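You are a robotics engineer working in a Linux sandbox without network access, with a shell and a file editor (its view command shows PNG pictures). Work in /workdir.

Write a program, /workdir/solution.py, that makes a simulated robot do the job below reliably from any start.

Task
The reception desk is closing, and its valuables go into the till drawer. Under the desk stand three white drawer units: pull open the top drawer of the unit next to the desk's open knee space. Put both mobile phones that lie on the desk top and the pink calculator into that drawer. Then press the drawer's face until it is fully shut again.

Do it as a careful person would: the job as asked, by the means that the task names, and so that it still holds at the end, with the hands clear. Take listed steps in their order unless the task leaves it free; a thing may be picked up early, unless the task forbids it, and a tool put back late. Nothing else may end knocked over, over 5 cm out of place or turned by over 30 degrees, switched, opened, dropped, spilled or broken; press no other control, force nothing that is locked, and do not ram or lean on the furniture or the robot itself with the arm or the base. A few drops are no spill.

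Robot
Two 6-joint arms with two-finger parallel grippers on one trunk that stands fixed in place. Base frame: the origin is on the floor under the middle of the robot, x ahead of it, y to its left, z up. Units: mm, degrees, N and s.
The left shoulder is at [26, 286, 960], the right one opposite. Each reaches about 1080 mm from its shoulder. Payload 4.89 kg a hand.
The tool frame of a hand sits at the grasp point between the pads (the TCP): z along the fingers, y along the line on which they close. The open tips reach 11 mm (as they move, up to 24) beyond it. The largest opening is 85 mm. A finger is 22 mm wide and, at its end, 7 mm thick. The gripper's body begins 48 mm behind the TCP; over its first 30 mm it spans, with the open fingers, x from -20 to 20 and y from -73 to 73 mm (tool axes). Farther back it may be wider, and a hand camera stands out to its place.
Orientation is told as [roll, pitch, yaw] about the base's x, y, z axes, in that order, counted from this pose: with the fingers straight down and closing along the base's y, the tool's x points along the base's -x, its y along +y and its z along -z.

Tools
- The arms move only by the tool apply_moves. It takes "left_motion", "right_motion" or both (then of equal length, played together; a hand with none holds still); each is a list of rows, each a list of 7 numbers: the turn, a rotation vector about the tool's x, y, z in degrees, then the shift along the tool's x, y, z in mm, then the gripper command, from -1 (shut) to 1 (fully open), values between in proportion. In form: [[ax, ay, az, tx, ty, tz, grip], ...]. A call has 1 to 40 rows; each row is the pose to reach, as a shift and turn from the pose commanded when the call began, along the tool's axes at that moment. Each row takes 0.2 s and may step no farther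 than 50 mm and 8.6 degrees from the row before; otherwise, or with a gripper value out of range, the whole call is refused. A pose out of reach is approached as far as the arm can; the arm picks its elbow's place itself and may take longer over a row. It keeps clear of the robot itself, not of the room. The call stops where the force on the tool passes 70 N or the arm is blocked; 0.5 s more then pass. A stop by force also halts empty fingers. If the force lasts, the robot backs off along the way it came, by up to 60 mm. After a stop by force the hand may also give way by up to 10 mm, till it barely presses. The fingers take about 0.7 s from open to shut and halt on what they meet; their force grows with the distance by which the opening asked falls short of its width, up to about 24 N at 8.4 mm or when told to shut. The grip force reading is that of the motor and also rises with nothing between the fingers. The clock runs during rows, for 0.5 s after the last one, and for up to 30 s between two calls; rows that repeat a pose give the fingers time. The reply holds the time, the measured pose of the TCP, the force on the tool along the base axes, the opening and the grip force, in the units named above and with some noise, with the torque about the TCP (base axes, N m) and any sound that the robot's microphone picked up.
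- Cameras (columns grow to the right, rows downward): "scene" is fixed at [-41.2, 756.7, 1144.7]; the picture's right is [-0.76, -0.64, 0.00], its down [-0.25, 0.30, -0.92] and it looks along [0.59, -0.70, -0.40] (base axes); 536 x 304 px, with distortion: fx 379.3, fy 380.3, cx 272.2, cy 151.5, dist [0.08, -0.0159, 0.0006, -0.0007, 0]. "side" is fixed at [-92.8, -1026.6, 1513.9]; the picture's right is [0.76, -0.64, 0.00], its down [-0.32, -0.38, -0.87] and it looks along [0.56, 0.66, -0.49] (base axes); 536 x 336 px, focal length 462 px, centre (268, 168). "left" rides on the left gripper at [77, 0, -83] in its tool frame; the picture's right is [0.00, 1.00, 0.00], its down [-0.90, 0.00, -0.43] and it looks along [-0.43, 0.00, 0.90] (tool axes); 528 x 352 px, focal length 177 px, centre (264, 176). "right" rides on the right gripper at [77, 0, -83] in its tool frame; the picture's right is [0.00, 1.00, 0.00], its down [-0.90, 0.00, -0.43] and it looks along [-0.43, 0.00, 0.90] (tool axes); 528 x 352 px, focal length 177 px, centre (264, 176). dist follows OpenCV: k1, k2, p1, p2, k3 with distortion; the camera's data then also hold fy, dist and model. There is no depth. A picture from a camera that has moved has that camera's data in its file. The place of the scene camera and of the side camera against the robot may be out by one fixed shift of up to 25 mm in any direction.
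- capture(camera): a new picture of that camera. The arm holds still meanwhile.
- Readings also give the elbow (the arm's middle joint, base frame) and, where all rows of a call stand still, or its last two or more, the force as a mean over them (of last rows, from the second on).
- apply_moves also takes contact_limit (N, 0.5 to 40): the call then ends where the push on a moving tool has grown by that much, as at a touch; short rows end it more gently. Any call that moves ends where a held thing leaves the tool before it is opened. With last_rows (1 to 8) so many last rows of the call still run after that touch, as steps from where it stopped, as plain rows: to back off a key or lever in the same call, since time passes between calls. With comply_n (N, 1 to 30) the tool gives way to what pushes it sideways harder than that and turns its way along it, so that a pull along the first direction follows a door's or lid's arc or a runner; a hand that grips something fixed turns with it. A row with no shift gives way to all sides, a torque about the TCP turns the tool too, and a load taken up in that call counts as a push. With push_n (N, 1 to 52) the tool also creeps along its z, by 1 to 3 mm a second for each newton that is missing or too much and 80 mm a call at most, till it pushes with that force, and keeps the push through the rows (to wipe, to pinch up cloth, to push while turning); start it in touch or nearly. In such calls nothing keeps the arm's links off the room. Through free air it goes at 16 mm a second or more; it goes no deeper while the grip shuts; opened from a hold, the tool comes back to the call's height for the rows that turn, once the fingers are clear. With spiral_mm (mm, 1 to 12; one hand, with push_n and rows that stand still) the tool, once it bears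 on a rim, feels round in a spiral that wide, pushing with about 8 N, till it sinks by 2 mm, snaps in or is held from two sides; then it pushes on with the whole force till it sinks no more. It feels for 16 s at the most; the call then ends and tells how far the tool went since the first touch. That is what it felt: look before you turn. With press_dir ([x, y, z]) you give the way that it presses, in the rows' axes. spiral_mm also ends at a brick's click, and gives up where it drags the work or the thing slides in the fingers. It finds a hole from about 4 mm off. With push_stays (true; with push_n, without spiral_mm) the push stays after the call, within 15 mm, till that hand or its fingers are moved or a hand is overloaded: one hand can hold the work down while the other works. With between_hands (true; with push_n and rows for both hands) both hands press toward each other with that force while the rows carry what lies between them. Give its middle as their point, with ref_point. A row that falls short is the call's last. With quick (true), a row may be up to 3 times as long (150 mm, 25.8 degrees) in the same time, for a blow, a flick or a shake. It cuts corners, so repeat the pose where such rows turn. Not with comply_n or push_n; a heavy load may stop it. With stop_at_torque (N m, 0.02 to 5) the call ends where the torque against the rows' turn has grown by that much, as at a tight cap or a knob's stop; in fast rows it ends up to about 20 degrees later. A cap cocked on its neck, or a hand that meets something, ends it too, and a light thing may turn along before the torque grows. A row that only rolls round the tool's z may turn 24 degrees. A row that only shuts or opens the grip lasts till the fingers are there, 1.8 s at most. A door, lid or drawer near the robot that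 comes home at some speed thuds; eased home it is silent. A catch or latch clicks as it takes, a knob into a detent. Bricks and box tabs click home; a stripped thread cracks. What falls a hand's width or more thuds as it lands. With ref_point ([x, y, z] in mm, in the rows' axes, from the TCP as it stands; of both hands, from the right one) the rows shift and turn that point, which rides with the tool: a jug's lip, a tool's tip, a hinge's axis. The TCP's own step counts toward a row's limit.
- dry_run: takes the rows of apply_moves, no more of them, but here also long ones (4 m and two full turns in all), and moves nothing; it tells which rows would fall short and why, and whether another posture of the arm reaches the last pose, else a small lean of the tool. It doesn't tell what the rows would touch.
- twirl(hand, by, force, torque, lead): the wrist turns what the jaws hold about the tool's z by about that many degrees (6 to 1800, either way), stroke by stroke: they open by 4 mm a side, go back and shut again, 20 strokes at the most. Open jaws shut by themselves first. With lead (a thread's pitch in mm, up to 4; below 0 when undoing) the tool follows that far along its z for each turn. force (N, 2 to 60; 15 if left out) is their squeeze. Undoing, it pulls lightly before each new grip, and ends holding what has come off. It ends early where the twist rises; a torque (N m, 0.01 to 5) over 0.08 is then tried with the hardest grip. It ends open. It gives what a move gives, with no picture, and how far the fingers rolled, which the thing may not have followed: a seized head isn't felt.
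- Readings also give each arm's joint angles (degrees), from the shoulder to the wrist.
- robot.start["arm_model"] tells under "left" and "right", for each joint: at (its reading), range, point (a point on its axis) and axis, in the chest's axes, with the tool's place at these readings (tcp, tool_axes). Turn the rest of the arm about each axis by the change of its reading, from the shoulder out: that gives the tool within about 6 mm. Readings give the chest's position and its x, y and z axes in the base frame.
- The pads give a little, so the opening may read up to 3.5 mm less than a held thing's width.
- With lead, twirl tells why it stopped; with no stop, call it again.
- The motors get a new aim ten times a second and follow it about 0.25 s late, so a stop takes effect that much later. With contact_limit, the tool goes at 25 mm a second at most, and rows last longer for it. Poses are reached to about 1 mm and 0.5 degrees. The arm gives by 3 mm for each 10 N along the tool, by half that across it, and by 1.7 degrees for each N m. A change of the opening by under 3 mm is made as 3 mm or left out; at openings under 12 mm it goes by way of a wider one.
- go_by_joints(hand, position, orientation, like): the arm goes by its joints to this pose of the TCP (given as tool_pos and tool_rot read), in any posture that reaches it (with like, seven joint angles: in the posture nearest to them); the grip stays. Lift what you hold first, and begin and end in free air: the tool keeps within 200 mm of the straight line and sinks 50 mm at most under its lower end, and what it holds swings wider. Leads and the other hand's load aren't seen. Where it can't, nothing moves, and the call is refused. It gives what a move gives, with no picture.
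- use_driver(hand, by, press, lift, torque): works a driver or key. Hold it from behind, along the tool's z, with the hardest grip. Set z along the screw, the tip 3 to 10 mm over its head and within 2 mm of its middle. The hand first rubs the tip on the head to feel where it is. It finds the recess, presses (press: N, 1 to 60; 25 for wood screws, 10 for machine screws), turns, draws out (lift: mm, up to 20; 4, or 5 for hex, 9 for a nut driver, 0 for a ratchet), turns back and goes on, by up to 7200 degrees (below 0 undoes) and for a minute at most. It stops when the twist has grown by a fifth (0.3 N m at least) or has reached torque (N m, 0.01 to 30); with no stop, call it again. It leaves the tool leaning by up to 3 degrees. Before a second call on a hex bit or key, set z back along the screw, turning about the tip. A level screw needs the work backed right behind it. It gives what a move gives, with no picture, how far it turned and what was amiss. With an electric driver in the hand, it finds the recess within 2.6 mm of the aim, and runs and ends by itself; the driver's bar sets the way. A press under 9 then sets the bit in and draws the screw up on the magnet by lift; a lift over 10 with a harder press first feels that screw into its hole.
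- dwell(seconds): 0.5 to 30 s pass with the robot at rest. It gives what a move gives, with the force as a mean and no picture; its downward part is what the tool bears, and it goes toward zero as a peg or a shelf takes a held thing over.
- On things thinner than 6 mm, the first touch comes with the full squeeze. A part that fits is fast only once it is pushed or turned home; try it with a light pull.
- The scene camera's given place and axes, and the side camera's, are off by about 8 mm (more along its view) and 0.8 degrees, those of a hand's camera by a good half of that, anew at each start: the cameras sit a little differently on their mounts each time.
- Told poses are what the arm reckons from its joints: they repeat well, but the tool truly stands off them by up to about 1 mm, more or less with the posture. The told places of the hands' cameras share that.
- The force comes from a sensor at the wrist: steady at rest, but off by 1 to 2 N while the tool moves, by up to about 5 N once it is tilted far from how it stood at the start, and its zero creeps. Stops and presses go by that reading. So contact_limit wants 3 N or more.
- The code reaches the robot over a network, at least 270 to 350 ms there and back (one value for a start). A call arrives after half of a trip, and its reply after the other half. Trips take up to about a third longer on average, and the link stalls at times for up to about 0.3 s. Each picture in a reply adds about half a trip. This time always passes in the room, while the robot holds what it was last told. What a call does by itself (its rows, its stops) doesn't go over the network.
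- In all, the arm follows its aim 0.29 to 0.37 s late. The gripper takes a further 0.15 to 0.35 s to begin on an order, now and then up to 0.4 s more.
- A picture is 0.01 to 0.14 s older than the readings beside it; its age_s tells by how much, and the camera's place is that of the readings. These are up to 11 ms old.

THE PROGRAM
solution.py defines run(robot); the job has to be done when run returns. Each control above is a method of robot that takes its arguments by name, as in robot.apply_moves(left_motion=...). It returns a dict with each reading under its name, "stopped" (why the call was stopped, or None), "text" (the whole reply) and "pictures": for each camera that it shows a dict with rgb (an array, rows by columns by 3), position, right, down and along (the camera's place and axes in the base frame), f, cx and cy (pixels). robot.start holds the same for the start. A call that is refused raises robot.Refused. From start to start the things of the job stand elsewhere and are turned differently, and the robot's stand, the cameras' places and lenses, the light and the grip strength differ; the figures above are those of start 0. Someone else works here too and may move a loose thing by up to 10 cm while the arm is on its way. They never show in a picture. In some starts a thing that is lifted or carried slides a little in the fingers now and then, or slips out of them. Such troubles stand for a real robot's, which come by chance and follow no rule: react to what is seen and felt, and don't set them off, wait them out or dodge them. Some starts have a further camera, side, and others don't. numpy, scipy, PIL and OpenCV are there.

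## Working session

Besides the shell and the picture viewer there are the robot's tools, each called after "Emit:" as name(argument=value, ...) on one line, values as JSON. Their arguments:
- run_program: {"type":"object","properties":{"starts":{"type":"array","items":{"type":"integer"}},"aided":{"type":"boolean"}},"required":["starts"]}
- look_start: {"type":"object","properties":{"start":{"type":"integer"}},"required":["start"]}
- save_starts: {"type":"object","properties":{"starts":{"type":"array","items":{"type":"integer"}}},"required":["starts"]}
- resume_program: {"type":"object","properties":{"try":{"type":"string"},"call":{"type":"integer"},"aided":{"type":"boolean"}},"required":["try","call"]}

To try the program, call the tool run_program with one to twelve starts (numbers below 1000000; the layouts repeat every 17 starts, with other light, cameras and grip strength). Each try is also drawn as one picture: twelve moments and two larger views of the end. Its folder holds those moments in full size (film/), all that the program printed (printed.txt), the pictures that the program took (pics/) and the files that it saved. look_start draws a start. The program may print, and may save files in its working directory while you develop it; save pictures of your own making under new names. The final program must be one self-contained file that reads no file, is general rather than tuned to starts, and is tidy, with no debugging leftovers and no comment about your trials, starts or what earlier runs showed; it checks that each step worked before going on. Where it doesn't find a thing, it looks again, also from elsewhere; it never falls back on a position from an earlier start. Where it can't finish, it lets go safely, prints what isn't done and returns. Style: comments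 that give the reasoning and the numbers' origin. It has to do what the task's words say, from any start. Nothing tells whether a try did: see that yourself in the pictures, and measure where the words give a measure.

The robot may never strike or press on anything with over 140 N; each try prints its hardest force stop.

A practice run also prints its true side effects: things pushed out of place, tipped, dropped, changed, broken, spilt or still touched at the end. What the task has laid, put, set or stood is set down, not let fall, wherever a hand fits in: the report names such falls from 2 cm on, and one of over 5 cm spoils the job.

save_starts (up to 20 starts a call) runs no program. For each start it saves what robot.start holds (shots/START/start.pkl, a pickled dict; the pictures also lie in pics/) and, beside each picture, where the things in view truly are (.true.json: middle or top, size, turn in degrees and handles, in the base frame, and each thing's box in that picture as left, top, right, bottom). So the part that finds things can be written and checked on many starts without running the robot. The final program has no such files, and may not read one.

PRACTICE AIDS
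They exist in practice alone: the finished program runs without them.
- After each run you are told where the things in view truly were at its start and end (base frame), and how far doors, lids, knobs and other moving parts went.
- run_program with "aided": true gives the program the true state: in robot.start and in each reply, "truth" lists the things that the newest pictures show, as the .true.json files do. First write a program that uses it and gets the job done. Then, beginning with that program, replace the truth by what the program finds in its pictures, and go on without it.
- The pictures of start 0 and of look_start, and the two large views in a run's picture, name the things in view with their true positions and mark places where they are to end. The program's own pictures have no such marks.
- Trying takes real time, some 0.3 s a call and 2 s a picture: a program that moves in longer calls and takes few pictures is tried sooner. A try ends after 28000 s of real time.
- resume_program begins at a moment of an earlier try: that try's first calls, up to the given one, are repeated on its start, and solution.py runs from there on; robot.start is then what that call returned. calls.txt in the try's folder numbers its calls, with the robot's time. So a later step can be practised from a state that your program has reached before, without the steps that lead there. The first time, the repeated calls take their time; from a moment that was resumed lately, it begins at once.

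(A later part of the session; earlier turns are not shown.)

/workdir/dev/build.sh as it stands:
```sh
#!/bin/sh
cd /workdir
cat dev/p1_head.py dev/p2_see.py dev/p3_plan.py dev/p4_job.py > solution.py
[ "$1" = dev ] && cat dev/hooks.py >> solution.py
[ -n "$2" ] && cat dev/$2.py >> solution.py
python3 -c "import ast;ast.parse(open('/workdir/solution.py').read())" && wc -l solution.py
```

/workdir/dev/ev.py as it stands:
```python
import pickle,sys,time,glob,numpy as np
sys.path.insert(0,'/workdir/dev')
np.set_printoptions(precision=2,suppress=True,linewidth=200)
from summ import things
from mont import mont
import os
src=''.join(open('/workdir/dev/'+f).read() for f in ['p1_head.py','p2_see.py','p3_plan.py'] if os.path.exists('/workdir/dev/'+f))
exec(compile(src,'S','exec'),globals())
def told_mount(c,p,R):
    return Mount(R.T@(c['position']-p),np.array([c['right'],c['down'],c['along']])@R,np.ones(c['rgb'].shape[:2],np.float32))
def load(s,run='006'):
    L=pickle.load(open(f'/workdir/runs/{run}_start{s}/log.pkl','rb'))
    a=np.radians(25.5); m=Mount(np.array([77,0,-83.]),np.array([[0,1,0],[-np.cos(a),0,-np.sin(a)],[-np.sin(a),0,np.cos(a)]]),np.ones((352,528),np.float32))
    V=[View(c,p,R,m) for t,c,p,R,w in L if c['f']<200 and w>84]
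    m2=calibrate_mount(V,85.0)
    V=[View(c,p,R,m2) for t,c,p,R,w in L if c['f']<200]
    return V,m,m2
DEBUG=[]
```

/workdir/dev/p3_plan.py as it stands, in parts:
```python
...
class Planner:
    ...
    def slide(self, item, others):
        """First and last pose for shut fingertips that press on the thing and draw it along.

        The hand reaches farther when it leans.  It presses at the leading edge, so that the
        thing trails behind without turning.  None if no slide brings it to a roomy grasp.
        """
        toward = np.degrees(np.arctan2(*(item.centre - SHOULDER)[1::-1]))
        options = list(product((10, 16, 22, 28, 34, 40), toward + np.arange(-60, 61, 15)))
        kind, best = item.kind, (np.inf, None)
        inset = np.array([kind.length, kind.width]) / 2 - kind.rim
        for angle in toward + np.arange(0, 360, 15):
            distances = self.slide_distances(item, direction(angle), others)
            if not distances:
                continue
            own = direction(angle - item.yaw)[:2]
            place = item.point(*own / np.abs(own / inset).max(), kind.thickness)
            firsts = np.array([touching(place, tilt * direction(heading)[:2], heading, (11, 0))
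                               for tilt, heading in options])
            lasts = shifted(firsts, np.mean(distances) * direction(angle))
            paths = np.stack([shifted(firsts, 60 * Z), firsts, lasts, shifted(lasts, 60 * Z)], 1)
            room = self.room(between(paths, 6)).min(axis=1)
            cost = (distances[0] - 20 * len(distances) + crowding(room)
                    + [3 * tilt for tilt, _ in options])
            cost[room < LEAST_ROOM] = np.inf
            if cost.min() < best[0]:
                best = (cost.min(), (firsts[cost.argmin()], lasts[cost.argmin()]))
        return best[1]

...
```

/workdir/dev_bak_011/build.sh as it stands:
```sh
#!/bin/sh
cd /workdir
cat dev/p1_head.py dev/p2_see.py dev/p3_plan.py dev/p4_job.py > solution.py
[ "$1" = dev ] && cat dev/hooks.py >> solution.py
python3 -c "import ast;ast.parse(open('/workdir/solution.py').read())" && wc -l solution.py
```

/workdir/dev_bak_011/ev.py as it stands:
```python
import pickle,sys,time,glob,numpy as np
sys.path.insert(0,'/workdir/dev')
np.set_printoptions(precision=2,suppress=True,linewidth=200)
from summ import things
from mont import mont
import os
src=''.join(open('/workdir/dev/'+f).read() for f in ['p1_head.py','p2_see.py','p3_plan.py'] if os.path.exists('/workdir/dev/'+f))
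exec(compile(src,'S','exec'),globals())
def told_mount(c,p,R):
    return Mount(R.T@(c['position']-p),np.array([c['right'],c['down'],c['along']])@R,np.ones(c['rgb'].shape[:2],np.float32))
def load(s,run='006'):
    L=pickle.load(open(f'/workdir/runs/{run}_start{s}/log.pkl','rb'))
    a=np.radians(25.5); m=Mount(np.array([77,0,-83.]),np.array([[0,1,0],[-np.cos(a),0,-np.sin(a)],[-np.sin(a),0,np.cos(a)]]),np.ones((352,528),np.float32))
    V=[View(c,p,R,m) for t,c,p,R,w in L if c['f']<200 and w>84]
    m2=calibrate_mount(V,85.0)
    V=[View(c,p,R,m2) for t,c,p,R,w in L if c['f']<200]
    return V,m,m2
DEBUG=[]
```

```bash
cd /workdir; sed -n 1,300p dev/p4_job.py
```

```text
# ======================================================================== moving

OPEN, SHUT = 85.0, 0.0
TOUCH = 4.5  # the force reading is off by up to 2 N while the tool moves


class Arm:
    """One arm: its last readings, its moves and its camera."""

    def __init__(self, robot, side):
        self.robot, self.side = robot, side
        self.opening = OPEN
        self.mount = None
        self.read(robot.start)

    def read(self, reply):
        self.position = np.array(reply[f"{self.side}_tool_pos"], float)
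        self.axes = Rotation.from_euler("xyz", reply[f"{self.side}_tool_rot"],
                                        degrees=True).as_matrix() @ DOWN
        joints = reply[f"{self.side}_joint angles"]
        self.pose = pose_of(self.position, self.axes, joints[0] - joints[6])
        self.width = reply[f"{self.side}_gripper_width"]

    def move(self, *waypoints, step=40.0, **options):
        """Go through the poses at step mm a row.  Returns why it was stopped, or None."""
        poses, last = [], self.pose
        for target in waypoints:
            change = target - last
            turn = np.linalg.norm(change[3:5]) + abs(change[5])
            count = int(np.ceil(max(np.linalg.norm(change[:3]) / step, turn / 7.0)))
            poses += [last + change * k / count for k in range(1, count + 1)]
            last = target
        poses.append(last)  # one row more lets the arm settle before it is read
        for first in range(0, len(poses), 40):
            # Rows count from the measured pose, so errors of one call don't carry into the next.
            part = np.array(poses[first:first + 40])
            turns = Rotation.from_matrix(self.axes.T @ tool_axes(part)).as_rotvec(degrees=True)
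            stopped = self.send(np.c_[turns, (part[:, :3] - self.position) @ self.axes], options)
            if stopped:
                return stopped
        return None

    def go(self, *waypoints, **options):
        """A move that has to arrive."""
        stopped = self.move(*waypoints, **options)
        if stopped or np.linalg.norm(self.position - waypoints[-1][:3]) > 15:
            raise Failure(f"the {self.side} arm did not arrive ({stopped or 'it fell short'})")

    def grip(self, opening, **options):
        self.opening = opening
        return self.send(np.zeros((2, 6)), options)

    def send(self, motion, options):
        rows = np.c_[motion, np.full(len(motion), 2 * self.opening / OPEN - 1)].tolist()
        reply = self.robot.apply_moves(**{f"{self.side}_motion": rows}, **options)
        self.read(reply)
        return reply["stopped"]

    def look(self):
        picture = self.robot.capture(camera=self.side)["pictures"][self.side]
        if self.mount is None:  # as told, until it is calibrated
            axes = np.array([picture["right"], picture["down"], picture["along"]], float)
            self.mount = Mount((picture["position"] - self.position) @ self.axes, axes @ self.axes,
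                               np.ones(picture["rgb"].shape[:2], np.float32))
        return View(picture, self.position, self.axes, self.mount)


# ======================================================================== the job

# Places (x, y, lean) from which the hand camera sees all of the desk that the arm can reach,
# and a second set for what glare or a finger hid in the first.
SURVEY = ((630, -100, 10), (630, -380, 10), (630, -660, 10),
          (790, -720, 6), (800, -450, 6), (770, -180, 8))
SECOND_SURVEY = ((700, -40, 14), (760, -300, 14), (760, -560, 14), (700, -780, 14),
                 (590, -520, 14), (590, -240, 14))

# Places (depth, left) in the open drawer for things that lie crosswise.  The gripper is 146 mm
# wide, so only two rows fit between the drawer's front and the desk's edge.
FRONT_ROW, BACK_ROW = -195.0, -98.0
MIDDLE_ROW = -140.0  # here the hand can go up and down however it is turned
PLACES = {PHONE: ((FRONT_ROW, 68), (BACK_ROW, -20), (FRONT_ROW, -68), (BACK_ROW, -68),
                  (BACK_ROW, 68), (FRONT_ROW, 0)),
          CALCULATOR: ((FRONT_ROW, -85), (BACK_ROW, -20), (BACK_ROW, -85), (FRONT_ROW, 85),
                       (BACK_ROW, 85), (FRONT_ROW, 0))}

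# If a fingertip lands on a thing, the hand aims aside by these amounts in turn.  The first time
# the thing has more likely been moved than misjudged.
AIMS = (0.0, 0.0, 1.5, -1.5, 3.0, -3.0)


class Job:
    """The task's steps, and what is known about the desk, the drawer and the things."""

    def __init__(self, robot):
        self.robot = robot
        self.arm = Arm(robot, "right")
        self.desk = self.planner = None
        self.lying = []    # things on the desk, as last seen
        self.stowed = []   # things seen in the drawer
        self.doubted = []  # places that looked right from afar but not from near
        self.held = None   # the kind of thing in the hand
        self.landings = 0  # how often a fingertip has come down on the thing instead of beside it
        self.opened = self.shut_again = False

    def do(self):
        self.make_room()
        self.survey()
        self.find_drawer()
        self.open_drawer()
        self.stow_things()
        self.shut_drawer()

    def missing(self):
        kinds = list(WANTED)
        for item in self.stowed:
            if item.kind in kinds:
                kinds.remove(item.kind)
        return kinds

    def at(self, depth, left, z, lean=0.0, spin=0.0):
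        """A pose in the desk's axes, with the fingers leaning toward the desk."""
        return pose(self.desk.point(depth, left, z), lean * direction(self.desk.yaw)[:2],
                    self.desk.yaw + spin)

    def travel(self, goal):
        self.arm.go(*self.planner.way(self.arm.pose, goal))

    def rise(self, z):
        self.arm.go(at_height(self.arm.pose, max(z, self.arm.position[2])))

    # ---- Looking round

    def make_room(self):
        """The left hand starts above the drawer; it waits high up on its own side instead."""
        left = Arm(self.robot, "left")
        left.go(at_height(left.pose, 1100), pose((450, 700, 1100)))

    def pictures_from(self, places):
        views = []
        for x, y, lean in places:
            self.arm.go(pose((x, y, SURVEY_HEIGHT), (lean, 0)))
            views.append(self.arm.look())
        return views

    def survey(self):
        """Calibrate the camera, then find the desk, what stands on it and the things."""
        self.rise(SURVEY_HEIGHT)
        views = []
        for places in (SURVEY, SECOND_SURVEY):
            views += self.pictures_from(places)
            mount = calibrate_mount(views, OPEN)
            if mount is None:
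                continue
            for view in views:
                view.mount = mount
            self.desk = find_desk_edge(views)
            if self.desk:
                break
        else:
            raise Failure("the fingers or the desk's edge can't be made out in the pictures")
        self.arm.mount = mount
        self.planner = Planner(self.desk, find_posts(views, self.desk))
        self.note_things(views)

    def note_things(self, views):
        """Take the likeliest places on the desk for the things that are still wanted."""
        low, high = (self.desk.x, -1100.0), (self.desk.x + DESK_DEPTH, 400.0)
        self.lying = []
        for kind, least in ((PHONE, 0.4), (CALCULATOR, 0.2)):
            found = [(score * 0.3 ** sum(item.distance(d) < 40 for d in self.doubted), item)
                     for score, item in search(views, kind, self.desk, DESK_TOP, low, high)
                     if score > least]
            found.sort(key=lambda entry: -entry[0])
            self.lying += [item for _, item in found[:self.missing().count(kind)]]

    def look_again(self, places):
        x, y, lean = places[0]
        self.travel(pose((x, y, SURVEY_HEIGHT), (lean, 0)))
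        self.note_things(self.pictures_from(places))

    def beside(self, item):
        """The other things on its level."""
        return self.lying if item.level == DESK_TOP else self.stowed

    def spot(self, item, reach=130.0):
        """The thing as a new picture shows it, or None.  It may have been moved by 100 mm."""
        return locate(self.arm.look(), item, self.beside(item), self.desk, reach)

    # ---- The drawer

    def find_drawer(self):
        """Put the desk's origin in front of the wanted drawer, and feel how deep its face lies.

        The knee space is on the right, so the wanted unit is the last one on that side.
        """
        def look_from(left, depth):
            self.arm.go(self.at(depth, left, 750, lean=28))
            return self.arm.look()

        middle = self.desk.local([self.desk.x, 200.0, 0.0])[1]  # about where the left hand was
        self.travel(self.at(-170, middle - 220, 900, lean=20))
        views = [look_from(middle + aside, -170) for aside in (-220, 0, 170)]
        for depth in (-150, -130, -190):
            handles = find_handles(views, self.desk)
            left = handles[0][1] if handles else middle
            views.append(look_from(left, depth))
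            facing = [h for h in find_handles(views[-1:], self.desk) if abs(h[1] - left) < 30]
            if handles and facing:
                break
        else:
            raise Failure("the drawer's handle was not found")
        self.move_origin(facing[0][0] - BAR_DEPTH, facing[0][1])
        self.arm.grip(SHUT)
        self.arm.go(at_height(self.pressing(-70), 700), self.pressing(-70), self.pressing(2))
        self.move_origin(self.feel_face(FACE_DEPTH + 20, TOUCH) - FACE_DEPTH, 0)
        self.arm.go(self.pressing(-70))

    def move_origin(self, depth, left):
        self.desk = self.planner.desk = Desk(*self.desk.point(depth, left, 0)[:2], self.desk.yaw)

    def pressing(self, depth):
        """The pose whose shut fingertips touch the drawer's face at that depth, beside the handle.

        Far out the hand stands nearly upright, as the wrist would meet the robot's own shelf;
        farther in it leans more and more, to get under the desk's edge.
        """
        lean = np.interp(depth, (-170, -40), (6, 62))
        aim = self.at(depth, -125, 608, lean, 90)
        return touching(aim[:3], aim[3:5], aim[5], (0, -7.5))

    def tip_depth(self):
        return self.desk.local(self.arm.position + self.arm.axes @ [0, -7.5, SHUT_TIP])[0]

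    def feel_face(self, deepest, force):
        """Press slowly until the force is reached; returns the depth of the fingertips."""
        if not self.arm.move(self.pressing(deepest), step=2, contact_limit=force):
            raise Failure("the drawer's face is not where it was seen")
        return self.tip_depth()

    def open_drawer(self):
        """Pull it out by the handle as far as the wrist has room, then on by its front panel."""
        first_pull = 122.0  # leaves the upright gripper 20 mm to the desk's edge
        for _ in range(3):
            # The bar lies 4 mm down the pads, which keeps the upper finger off the face.
            grasp = self.at(BAR_DEPTH, 0, BAR_HEIGHT, 42, 90)
            back = -tool_axes(grasp)[:, 2]
            self.arm.grip(36)
            self.arm.go(shifted(grasp, 90 * back), shifted(grasp, 45 * back))
            self.arm.move(shifted(grasp, 4 * back), step=5, contact_limit=8)
            self.arm.grip(SHUT)
            if 6 < self.arm.width < 16:  # the bar is 11.5 mm thick
                break
            self.arm.grip(36)
            self.arm.go(shifted(grasp, 90 * back))
        else:
            raise Failure("the drawer's handle could not be gripped")
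        out = -direction(self.desk.yaw)
        gripped = self.arm.pose
        self.opened = True
        self.arm.go(shifted(gripped, 25 * out), step=4)  # slowly off the catch
        self.arm.go(shifted(gripped, first_pull * out), step=15)
        if self.arm.width < 6:
            raise Failure("the handle slipped out of the fingers")
        self.arm.grip(36)

        panel = FACE_DEPTH + FACE_THICKNESS / 2
        self.arm.go(shifted(self.arm.pose, 35 * back),
                    self.at(BAR_DEPTH - first_pull, 0, 690, 10, 90), step=25)
        self.arm.grip(51)
        self.arm.go(self.at(panel - first_pull, -60, 690, 0, 90),
                    self.at(panel - first_pull, -60, FACE_TOP + 30, 0, 90))
        # The tips end 25 mm down the panel, above the drawer box's own front wall.
        self.arm.go(at_height(self.arm.pose, FACE_TOP - 4), step=5, contact_limit=8)
        self.arm.grip(SHUT, comply_n=3)
        if abs(self.arm.width - FACE_THICKNESS) > 5:
            raise Failure("the drawer did not come out with the handle")
        rest = self.desk.local(self.arm.position)[0] - (panel - TRAVEL)
        self.arm.go(shifted(self.arm.pose, (rest - 10) * out), step=15)
        self.arm.move(shifted(self.arm.pose, 16 * out), step=2, contact_limit=6)  # to the end stop
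        self.arm.grip(51)
        self.rise(DESK_TOP + HOVER)
        self.arm.grip(OPEN)

    def shut_drawer(self):
        """Press the face home, no harder than needed, and feel that it is back in its place."""
        face = FACE_DEPTH - TRAVEL
        self.travel(self.at(-60, -150, DESK_TOP + HOVER, 0, 90))
        self.arm.grip(SHUT)
        self.arm.go(at_height(self.pressing(face - 18), 690), self.pressing(face - 18))
        self.arm.go(*[self.pressing(depth) for depth in (-170, -125, -80, -40, -15)], step=12)
        for force in (12, 26, 40):
            self.feel_face(FACE_DEPTH + 30, force)
            self.arm.go(self.pressing(self.tip_depth() - 15), step=5)
            if self.feel_face(FACE_DEPTH + 30, TOUCH) > FACE_DEPTH - 1.2:
                self.shut_again = True
                break
        self.arm.go(self.pressing(-70), step=20)
        self.rise(DESK_TOP + HOVER)
```

```bash
cd /workdir; sed -n 300,530p dev/p4_job.py; cat dev/hooks.py dev/drop.py dev/lg.sh
```

```text
        self.rise(DESK_TOP + HOVER)
        self.arm.grip(OPEN)

    # ---- The things

    def stow_things(self):
        """Take the nearest thing first, which clears the way for any that has to be slid."""
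        for places in (None, SECOND_SURVEY, SURVEY, SECOND_SURVEY):
            if places:
                self.look_again(places)
            while self.lying:
                self.lying.sort(key=lambda item: np.linalg.norm(item.centre - SHOULDER))
                self.stow(self.lying.pop(0))
            if not self.missing():
                return

    def stow(self, item):
        """Work on one thing until it is laid down in the drawer, lost or found to be stuck.

        One go is the rule; slides, shoves and slips take more.  A thing that has slipped into
        the drawer is picked up there and set down properly.
        """
        self.landings = 0
        try:
            for _ in range(10):
                seen = self.fetch(item)
                if self.holding():
                    if self.carry(seen):
                        return
                    seen = self.find_fallen(item.kind)
                if seen is None:
                    break
                item = seen
        except Failure as trouble:
            print(f"Leaving the {item.kind.name} for now: {trouble}.")
            self.let_go()
        if item.level == DRAWER_FLOOR:
            self.stowed.append(item)
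        self.withdraw(DESK_TOP)
        self.release()

    def withdraw(self, level):
        """Lift the hand to look down on that level.  In the drawer it makes for the middle."""
        if self.arm.position[2] < DESK_TOP:
            self.rise(DRAWER_FLOOR + CLOSE)
            self.travel(np.r_[self.desk.point(MIDDLE_ROW, 0, level + HOVER), self.arm.pose[3:]])
        else:
            self.rise(DESK_TOP + HOVER)

    def fetch(self, item):
        """One go at gripping a thing or sliding it nearer.  Returns it as last seen, or None."""
        least = FAIR_ROOM
        if self.planner.grasp(item, self.beside(item), self.arm.pose[5], least) is None:
            slide = self.planner.slide(item, self.beside(item))
            if slide:
                return self.slide(item, slide[0])
            least = LEAST_ROOM
        # Someone may move the thing at any time, so each stage down ends with a new look.  A
        # stage is a height, and how far the thing may then lie off: along, across and turned.
        stages = [(HOVER, 25, 25, 15), (CLOSE, 20, 8, 6), (GRASP, 20, 8, 5)]
        if item.level == DRAWER_FLOOR:
            stages[0] = (CARRY, 25, 25, 15)  # the desk's edge may be in the way higher up
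        for stage, (height, *tolerance) in enumerate(stages):
            grasp = self.planner.grasp(item, self.beside(item), self.arm.pose[5], least)
            if grasp is None:
                if stage == 0:
                    raise Failure("the arm can neither take nor slide it")
                break
            grasp = shifted(grasp, AIMS[self.landings % len(AIMS)] * tool_axes(grasp)[:, 1])
            above = at_height(grasp, item.level + max(height, CLOSE))
            if stage == 0:
                self.travel(above)
            else:
                self.arm.go(above, step=20)
            if height == GRASP and self.arm.move(grasp, step=4, contact_limit=TOUCH):
                self.landings += 1
                break
            seen = self.spot(item)
            if seen is None:
                return self.recover(item)
            item, unmoved = seen, seen.lies_like(item, *tolerance)
            if not unmoved:
                break
            least = LEAST_ROOM
        else:
            self.arm.grip(SHUT)
            self.held = item.kind
            if self.holding():
                return item
            self.release()
        self.withdraw(item.level)
        return item

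    def recover(self, item):
        """Look for a thing from two places higher up, where more is seen."""
        self.withdraw(DESK_TOP)
        if item.level == DESK_TOP:
            first, step = self.arm.pose, 110 * Z - 40 * direction(self.desk.yaw)
        else:
            first = self.at(MIDDLE_ROW, 0, DESK_TOP + HOVER, 0, self.crosswise())
            item, step = item.moved(first[:3] - item.centre), tool_axes(first) @ [-70, 0, 0]
        for place in (first, shifted(first, step)):
            if self.planner.room(place) > 0:
                self.travel(place)
                seen = self.spot(item, 200.0)
                if seen:
                    return seen
        self.doubted.append(item)
        return None

    def slide(self, item, first):
        """Draw the thing to where it can be pinched; returns it as it then lies."""
        self.travel(shifted(first, 60 * Z))
        seen = self.spot(item)
        if seen is None:
            return self.recover(item)
        slide = self.planner.slide(seen, self.beside(seen))
        if slide is None or not seen.lies_like(item, 25, 25, 15):
            return seen
        first, last = slide
        self.travel(shifted(first, 60 * Z))
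        self.arm.grip(SHUT)
        self.arm.go(shifted(first, 20 * Z), step=20)
        # 5 mm below the thing's top is still above the desk: no touch means it has been moved.
        if self.arm.move(shifted(first, -5 * Z), step=3, contact_limit=TOUCH):
            # 7 N on rubber holds far better than the thing's 9 N on the smooth desk.
            self.arm.move(at_height(last, self.arm.position[2]), step=8, push_n=7,
                          press_dir=(-Z @ self.arm.axes).tolist())
            seen = seen.moved(self.arm.position - first[:3])
        self.arm.go(at_height(self.arm.pose, first[2] + 60), step=20)
        self.arm.grip(OPEN)
        return self.spot(seen) or self.recover(seen)

    def holding(self):
        return self.held is not None and abs(self.arm.width - self.held.width) < 4

    def release(self):
        self.held = None
        self.arm.grip(OPEN)

    def crosswise(self):
        """The nearer of the two spins at which the fingers close along the drawer's runners."""
        return 90 if self.arm.pose[5] > self.desk.yaw else -90

    def carry(self, item):
        """Lay the held thing in the drawer; False if it slips out."""
        spin, z = self.crosswise(), item.level + CARRY
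        lifted = at_height(self.arm.pose, z)
        entry = self.at(BACK_ROW, 0, DRAWER_FLOOR + CARRY, 0, spin)
        if item.level == DESK_TOP:
            # It crosses the desk's edge above the drawer's opening, never above the floor.
            way = (self.planner.way(lifted, self.at(45, -150, z, 0, spin), item.kind)
                   + [self.at(-15, -80, z, 0, spin), at_height(entry, z), entry])
        else:
            way = self.planner.way(lifted, entry, item.kind)
        return self.bring(lifted, step=10) and self.bring(*way, step=35) and self.lay_down()

    def find_fallen(self, kind):
        """Look for a thing that has slipped out: on the desk below the hand, then in the drawer."""
        self.release()
        last = Item(kind, *self.arm.position[:2], self.arm.pose[5], DESK_TOP)
        seen = self.recover(last) if self.arm.position[2] > DESK_TOP else None
        return seen or self.recover(replace(last, level=DRAWER_FLOOR))

    def bring(self, *waypoints, step):
        """A move with a load; False if the load has slipped out."""
        try:
            self.arm.go(*waypoints, step=step)
        except Failure:
            self.arm.grip(SHUT)  # gives emptied fingers the time to show it
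            if self.holding():
                raise
        return self.holding()

    def lay_down(self):
        """Set the held thing on a free place of the drawer's floor; False if it slips out."""
        kind, spin, z = self.held, self.crosswise(), self.arm.position[2]
        # It may have slid in the fingers on the way.
        guess = Item(kind, *self.arm.position[:2], self.arm.pose[5], z - GRASP)
        seen = fit_outline(self.arm.look(), guess)[1] or guess
        offset = (seen.centre - guess.centre) @ direction(guess.yaw) * direction(guess.yaw)

        def fault(place):
            along, across = np.mgrid[-1:1:9j, -1:1:5j].reshape(2, -1)
            needed = guess.moved(place[:3] - guess.centre).point(  # with the open fingers
                along * (kind.length / 2 + 5), across * 52)
            return (sum((other.beyond(needed) < 0).sum() for other in self.stowed)
                    + 1000 * (self.planner.room(shifted(place, -offset)) < 0))

        place = min((self.at(depth, left, z, 0, spin) for depth, left in PLACES[kind]), key=fault)
        laid = Item(kind, *place[:2], place[5], DRAWER_FLOOR)
        place = shifted(place, -offset)
        if not self.bring(place, step=25):
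            return False
        self.arm.move(at_height(place, DRAWER_FLOOR + GRASP - 8), step=3, contact_limit=6)
        if not self.holding():
            return False
        self.release()
        self.rise(DRAWER_FLOOR + HOVER)
        self.stowed.append(self.spot(laid, 30.0) or laid)
        self.rise(DESK_TOP + HOVER)
        return True

    # ---- Giving up

    def let_go(self):
        """Set down what is held where the hand is, open the fingers and draw back a little."""
        if self.holding():
            self.arm.move(at_height(self.arm.pose, DRAWER_FLOOR), step=4, contact_limit=6)
        self.held = None
        self.arm.grip(min(self.arm.width + 25, OPEN))
        self.arm.move(shifted(self.arm.pose, -30 * self.arm.axes[:, 2]), step=5, contact_limit=15)

    def report(self):
        undone = [f"a {kind.name} has not been seen in the drawer" for kind in self.missing()]
        if not self.opened:
            undone.insert(0, "the drawer was not opened")
        elif not self.shut_again:
            undone.append("the drawer is not fully shut")
        print("Not done: " + "; ".join(undone) + "." if undone else
              "Both phones and the calculator are in the drawer, and it is shut.")


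def run(robot):
    job = Job(robot)
    try:
        job.do()
    except (Failure, robot.Refused) as trouble:
        print(f"Stopped: {trouble}")
        job.let_go()
    job.report()


# ---------------- dev hooks
import pickle, sys, traceback
np.set_printoptions(precision=1, suppress=True, linewidth=200)
LOG = []; OUT = open('log.txt', 'w'); STATE = {}
def say(*a): print(*a, file=OUT, flush=True)
def who():
    f = sys._getframe(2); n = []
    while f and len(n) < 5:
        if f.f_code.co_name not in ('move', 'go', 'do', 'run', '_w', 'send', '_run'): n.append(f'{f.f_code.co_name}:{f.f_lineno}')
        f = f.f_back
    return '<'.join(n[:2])
_read = Arm.read
def read(self, reply):
    _read(self, reply); self.reply = reply
Arm.read = read
_send = Arm.send
def send(self, motion, options):
    r = _send(self, motion, options); R = self.reply
    snd = [l for l in R['text'].split('\n') if 'sound' in l.lower() or 'heard' in l.lower()]
    say(f"t{R['time']:.1f} {who()} n{len(motion)} {options or ''} p{self.pose} F{R[self.side+'_contact_force']} T{R[self.side+'_ft_torque']} w{self.width}", (r or '').split('\n')[0][:110], *snd)
    return r
Arm.send = send
def look(self):
    r = self.robot.capture(camera=self.side); picture = r["pictures"][self.side]
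    if self.mount is None:
        axes = np.array([picture["right"], picture["down"], picture["along"]], float)
        self.mount = Mount((picture["position"] - self.position) @ self.axes, axes @ self.axes, np.ones(picture["rgb"].shape[:2], np.float32))
    T = [t for t in r.get('truth', []) if t['name'] in ('mobile phone', 'calculator')]
    STATE['T'] = T
    LOG.append((who(), picture, self.position, self.axes, self.width, T, (self.mount.origin, self.mount.axes)))
    say(f'  PIC {len(LOG)-1}', [(t['name'][:4], *t['centre'], round(wrap(t['yaw'] + 90, 180)), t.get('tilt')) for t in T])
    return View(picture, self.position, self.axes, self.mount)
Arm.look = look
def show(it):
    if it is None: return 'None'
    s = f'{it.kind.name[:4]}({it.x:.1f},{it.y:.1f},{wrap(it.yaw,180):.1f},L{it.level:.0f})'
    T = [t for t in STATE.get('T', []) if t['name'][0] == ('m' if it.kind is PHONE else 'c')]
    if T:
        t = min(T, key=lambda t: np.hypot(t['centre'][0] - it.x, t['centre'][1] - it.y)); d = it.centre - t['centre']
        s += f" err al{d@direction(it.yaw):.1f} ac{d@direction(it.yaw+90):.1f} y{wrap(it.yaw-90-t['yaw'],180):.1f}"
    return s
def trace(owner, name, fmt):
    f = owner[name] if isinstance(owner, dict) else getattr(owner, name)
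    def _w(*a, **k):
        r = f(*a, **k); say('  ' + name, fmt(r, *a)); return r
    if isinstance(owner, dict): owner[name] = _w
    else: setattr(owner, name, _w)
G = globals()
trace(G, 'search', lambda r, *a: [(round(s, 2), int(i.x), int(i.y), int(i.yaw)) for s, i in r[:4]])
trace(G, 'locate', lambda r, *a: show(r))
trace(G, 'find_handles', lambda r, *a: np.array(r).tolist())
trace(G, 'find_posts', lambda r, *a: r.round().tolist())
trace(G, 'find_desk_edge', lambda r, *a: r)
trace(G, 'calibrate_mount', lambda r, *a: r and r.origin)
trace(Job, 'move_origin', lambda r, j, *a: (a, j.desk))
trace(Job, 'feel_face', lambda r, *a: r)
_run = run
def run(robot):
    try: _run(robot)
    except Exception: traceback.print_exc(file=sys.stdout)
    pickle.dump(LOG, open('log.pkl', 'wb'))

# ---------------- forced drops (practice only)
_bring = Job.bring
RNG = None
def bring(self, *waypoints, step):
    global RNG
    if RNG is None: RNG = np.random.default_rng(int(abs(self.arm.mount.origin[0]) * 1000))
    done = STATE.setdefault('dropped', set())
    if len(waypoints) > 4 and len(self.stowed) not in done:
        done.add(len(self.stowed))
        d = RNG.uniform(-110, 5); l = RNG.uniform(-95, 10)
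        p = self.at(d, l, 780, 0, waypoints[-1][5] + RNG.uniform(-20, 20))
        if not _bring(self, *waypoints[:-3], p, step=step): return False
        say('FORCED DROP', d, l); self.arm.grip(OPEN); self.arm.grip(SHUT)
        return False
    return _bring(self, *waypoints, step=step)
Job.bring = bring
#!/bin/sh
# usage: lg.sh RUN [grep pattern]
sed 's/np.float64//g; s/<<module>:74//; s/(right hand): //; s/  */ /g' /workdir/runs/$1/log.txt | grep -E "${2:-.}" | cut -c1-${3:-170}
```

```bash
cd /workdir; cat dev/t13.py; cat dev/t9.py; ls runs; nproc
```

```text
# whole-plan feasibility with one thing shoved by up to 100 mm
exec(open('/workdir/dev/ev.py').read())
import collections; C=collections.Counter(); rng=np.random.default_rng(int(sys.argv[1]))
def body(it): a,c=np.mgrid[-1:1:9j,-1:1:5j].reshape(2,-1); return it.point(a*it.kind.length/2,c*it.kind.width/2)
for s in range(17):
  T=things(s); h=[t for t in T if t['name']=='top supplies pedestal drawer'][0]['handles'][0]
  d=Desk(h[0]+18,h[1],0); posts=np.array([d.point(10,-855,900),d.point(288,-838,935),d.point(341,-395,1010)]); P=Planner(d,posts)
  I0=[Item(PHONE if t['name'][0]=='m' else CALCULATOR,*t['centre'][:2],wrap(t['yaw']+90,180),730.) for t in T if t['name'] in('mobile phone','calculator')]
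  I0.sort(key=lambda i:np.linalg.norm(i.centre-SHOULDER))
  for k in range(3):
   for rep in range(4):
    while True:
        it=replace(I0[k].moved(direction(rng.uniform(0,360))*rng.uniform(50,100)),yaw=I0[k].yaw+rng.uniform(-20,20)); B=body(it)
        if d.local(B)[:,0].min()>0 and all(o.beyond(B).min()>2 for o in I0[k+1:]) and all(np.hypot(*(B[:,:2]-p[:2]).T).min()>46 for p in posts): break
    O=I0[k+1:]; r=''; here=pose(d.point(-98,0,830),spin=90)
    try:
      for n in range(3):
        g=P.grasp(it,O,0.,FAIR_ROOM)
        if g is not None: r+='direct'; break
        sl=P.slide(it,O)
        if sl is None:
            g=P.grasp(it,O,0.,LEAST_ROOM); r+='tight' if g is not None else 'STUCK'; break
        a,b=sl; P.way(here,shifted(a,60*Z)); here=shifted(b,60*Z); it=it.moved(b[:3]-a[:3]); r+='slide-'
      if g is not None:
        P.way(here,at_height(g,830)); P.way(at_height(g,780),pose(d.point(45,-150,780),spin=90 if g[5]>0 else -90),it.kind)
    except Failure: r+='-NOWAY'
    C[r]+=1
    if r not in('direct','slide-direct'): print(s,k,r,it.kind.name,d.local(it.centre)[:2].round(),round(it.yaw),it.centre[:2].round())
print(C)
exec(open('/workdir/dev/ev.py').read())
for s in range(17):
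    T=things(s); h=[t for t in T if t['name']=='top supplies pedestal drawer'][0]['handles'][0]
    d=Desk(h[0]+18,h[1],0)
    posts=np.array([d.point(10,-855,900),d.point(288,-838,935),d.point(341,-395,1010)])
    P=Planner(d,posts)
    items=[Item(PHONE if t['name'][0]=='m' else CALCULATOR,*t['centre'][:2],wrap(t['yaw']+90,180),730.) for t in T if t['name'] in('mobile phone','calculator')]
    items.sort(key=lambda i:np.linalg.norm(i.centre-SHOULDER))
    out=[]
    while items:
        it=items.pop(0); t0=time.time()
        g=P.grasp(it,items,0.,FAIR_ROOM)
        hub=pose(d.point(45,-150,780),spin=90)
        if g is None:
            sl=P.slide(it,items)
            if sl is None: out.append(f'{it.kind.name[:4]} NOSLIDE'); continue
            a,b=sl
            w=P.way(at_height(hub,830),shifted(a,60*Z))
            r=P.room(between(np.array([at_height(hub,830)]+w),30)).min()
            out.append(f'{it.kind.name[:4]} slide {(b-a)[:2].round()} lean {a[3:5].round()} room {P.room(between(np.array(sl),8)).min():.0f} way {r:.0f} t{time.time()-t0:.1f}')
            it=replace(it,x=it.x+b[0]-a[0],y=it.y+b[1]-a[1]); g=P.grasp(it,items,a[5],FAIR_ROOM)
        hub[5]=90 if g[5]>0 else -90
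        w=P.way(at_height(g,780),hub,it.kind)
        r=P.room(between(np.array([at_height(g,780)]+w),30),it.kind).min()
        out.append(f'{it.kind.name[:4]} spin {g[5]:.0f} off {np.hypot(g[0]-it.x,g[1]-it.y):.0f} room {P.room(g):.0f} carry {r:.0f}')
    print(s,' | '.join(out))
002_start0
003_start4
004_start4
005_start0
005_start13
006_start0
006_start1
006_start2
006_start3
006_start4
006_start5
006_start6
006_start7
006_start8
007_start2
008_start2
009_start2
010_start0
010_start13
010_start14
010_start3
011_start17
011_start18
011_start21
011_start22
011_start23
011_start24
011_start25
011_start26
012_start25
013_start25
014_start27
014_start28
014_start29
2
```

```bash
cd /workdir; cat dev/ev.py | head -30; sed -i 's/options = list(product((10, 16, 22, 28, 34, 40), toward + np.arange(-60, 61, 15)))/options = list(product(range(10, 59, 6), toward + np.arange(-60, 61, 15)))/' dev/p3_plan.py; dev/build.sh; (time python3 dev/t13.py 1) 2>&1 | tail -20 & (python3 dev/t13.py 2 | tail -12); wait
```

```text
import pickle,sys,time,glob,numpy as np
sys.path.insert(0,'/workdir/dev')
np.set_printoptions(precision=2,suppress=True,linewidth=200)
from summ import things
from mont import mont
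import os
src=''.join(open('/workdir/dev/'+f).read() for f in ['p1_head.py','p2_see.py','p3_plan.py'] if os.path.exists('/workdir/dev/'+f))
exec(compile(src,'S','exec'),globals())
def told_mount(c,p,R):
    return Mount(R.T@(c['position']-p),np.array([c['right'],c['down'],c['along']])@R,np.ones(c['rgb'].shape[:2],np.float32))
def load(s,run='006'):
    L=pickle.load(open(f'/workdir/runs/{run}_start{s}/log.pkl','rb'))
    a=np.radians(25.5); m=Mount(np.array([77,0,-83.]),np.array([[0,1,0],[-np.cos(a),0,-np.sin(a)],[-np.sin(a),0,np.cos(a)]]),np.ones((352,528),np.float32))
    V=[View(c,p,R,m) for t,c,p,R,w in L if c['f']<200 and w>84]
    m2=calibrate_mount(V,85.0)
    V=[View(c,p,R,m2) for t,c,p,R,w in L if c['f']<200]
    return V,m,m2
DEBUG=[]
1237 solution.py
13 2 STUCK phone [ 525. -497.] 0 [1175. -267.]
13 2 STUCK phone [ 539. -636.] -10 [1189. -406.]
13 2 STUCK phone [ 531. -572.] 26 [1181. -342.]
Counter({'direct': 144, 'slide-direct': 57, 'STUCK': 3})

real	1m55.471s
user	1m42.176s
sys	0m11.526s
13 2 STUCK phone [ 541. -631.] 5 [1191. -401.]
Counter({'direct': 137, 'slide-direct': 66, 'STUCK': 1})
```

```bash
cd /workdir; sed -i 's/options = list(product(range(10, 59, 6), toward + np.arange(-60, 61, 15)))/options = list(product((10, 16, 22, 28, 34, 40), toward + np.arange(-60, 61, 15)))/' dev/p3_plan.py; dev/build.sh dev
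```

```text
1300 solution.py
```

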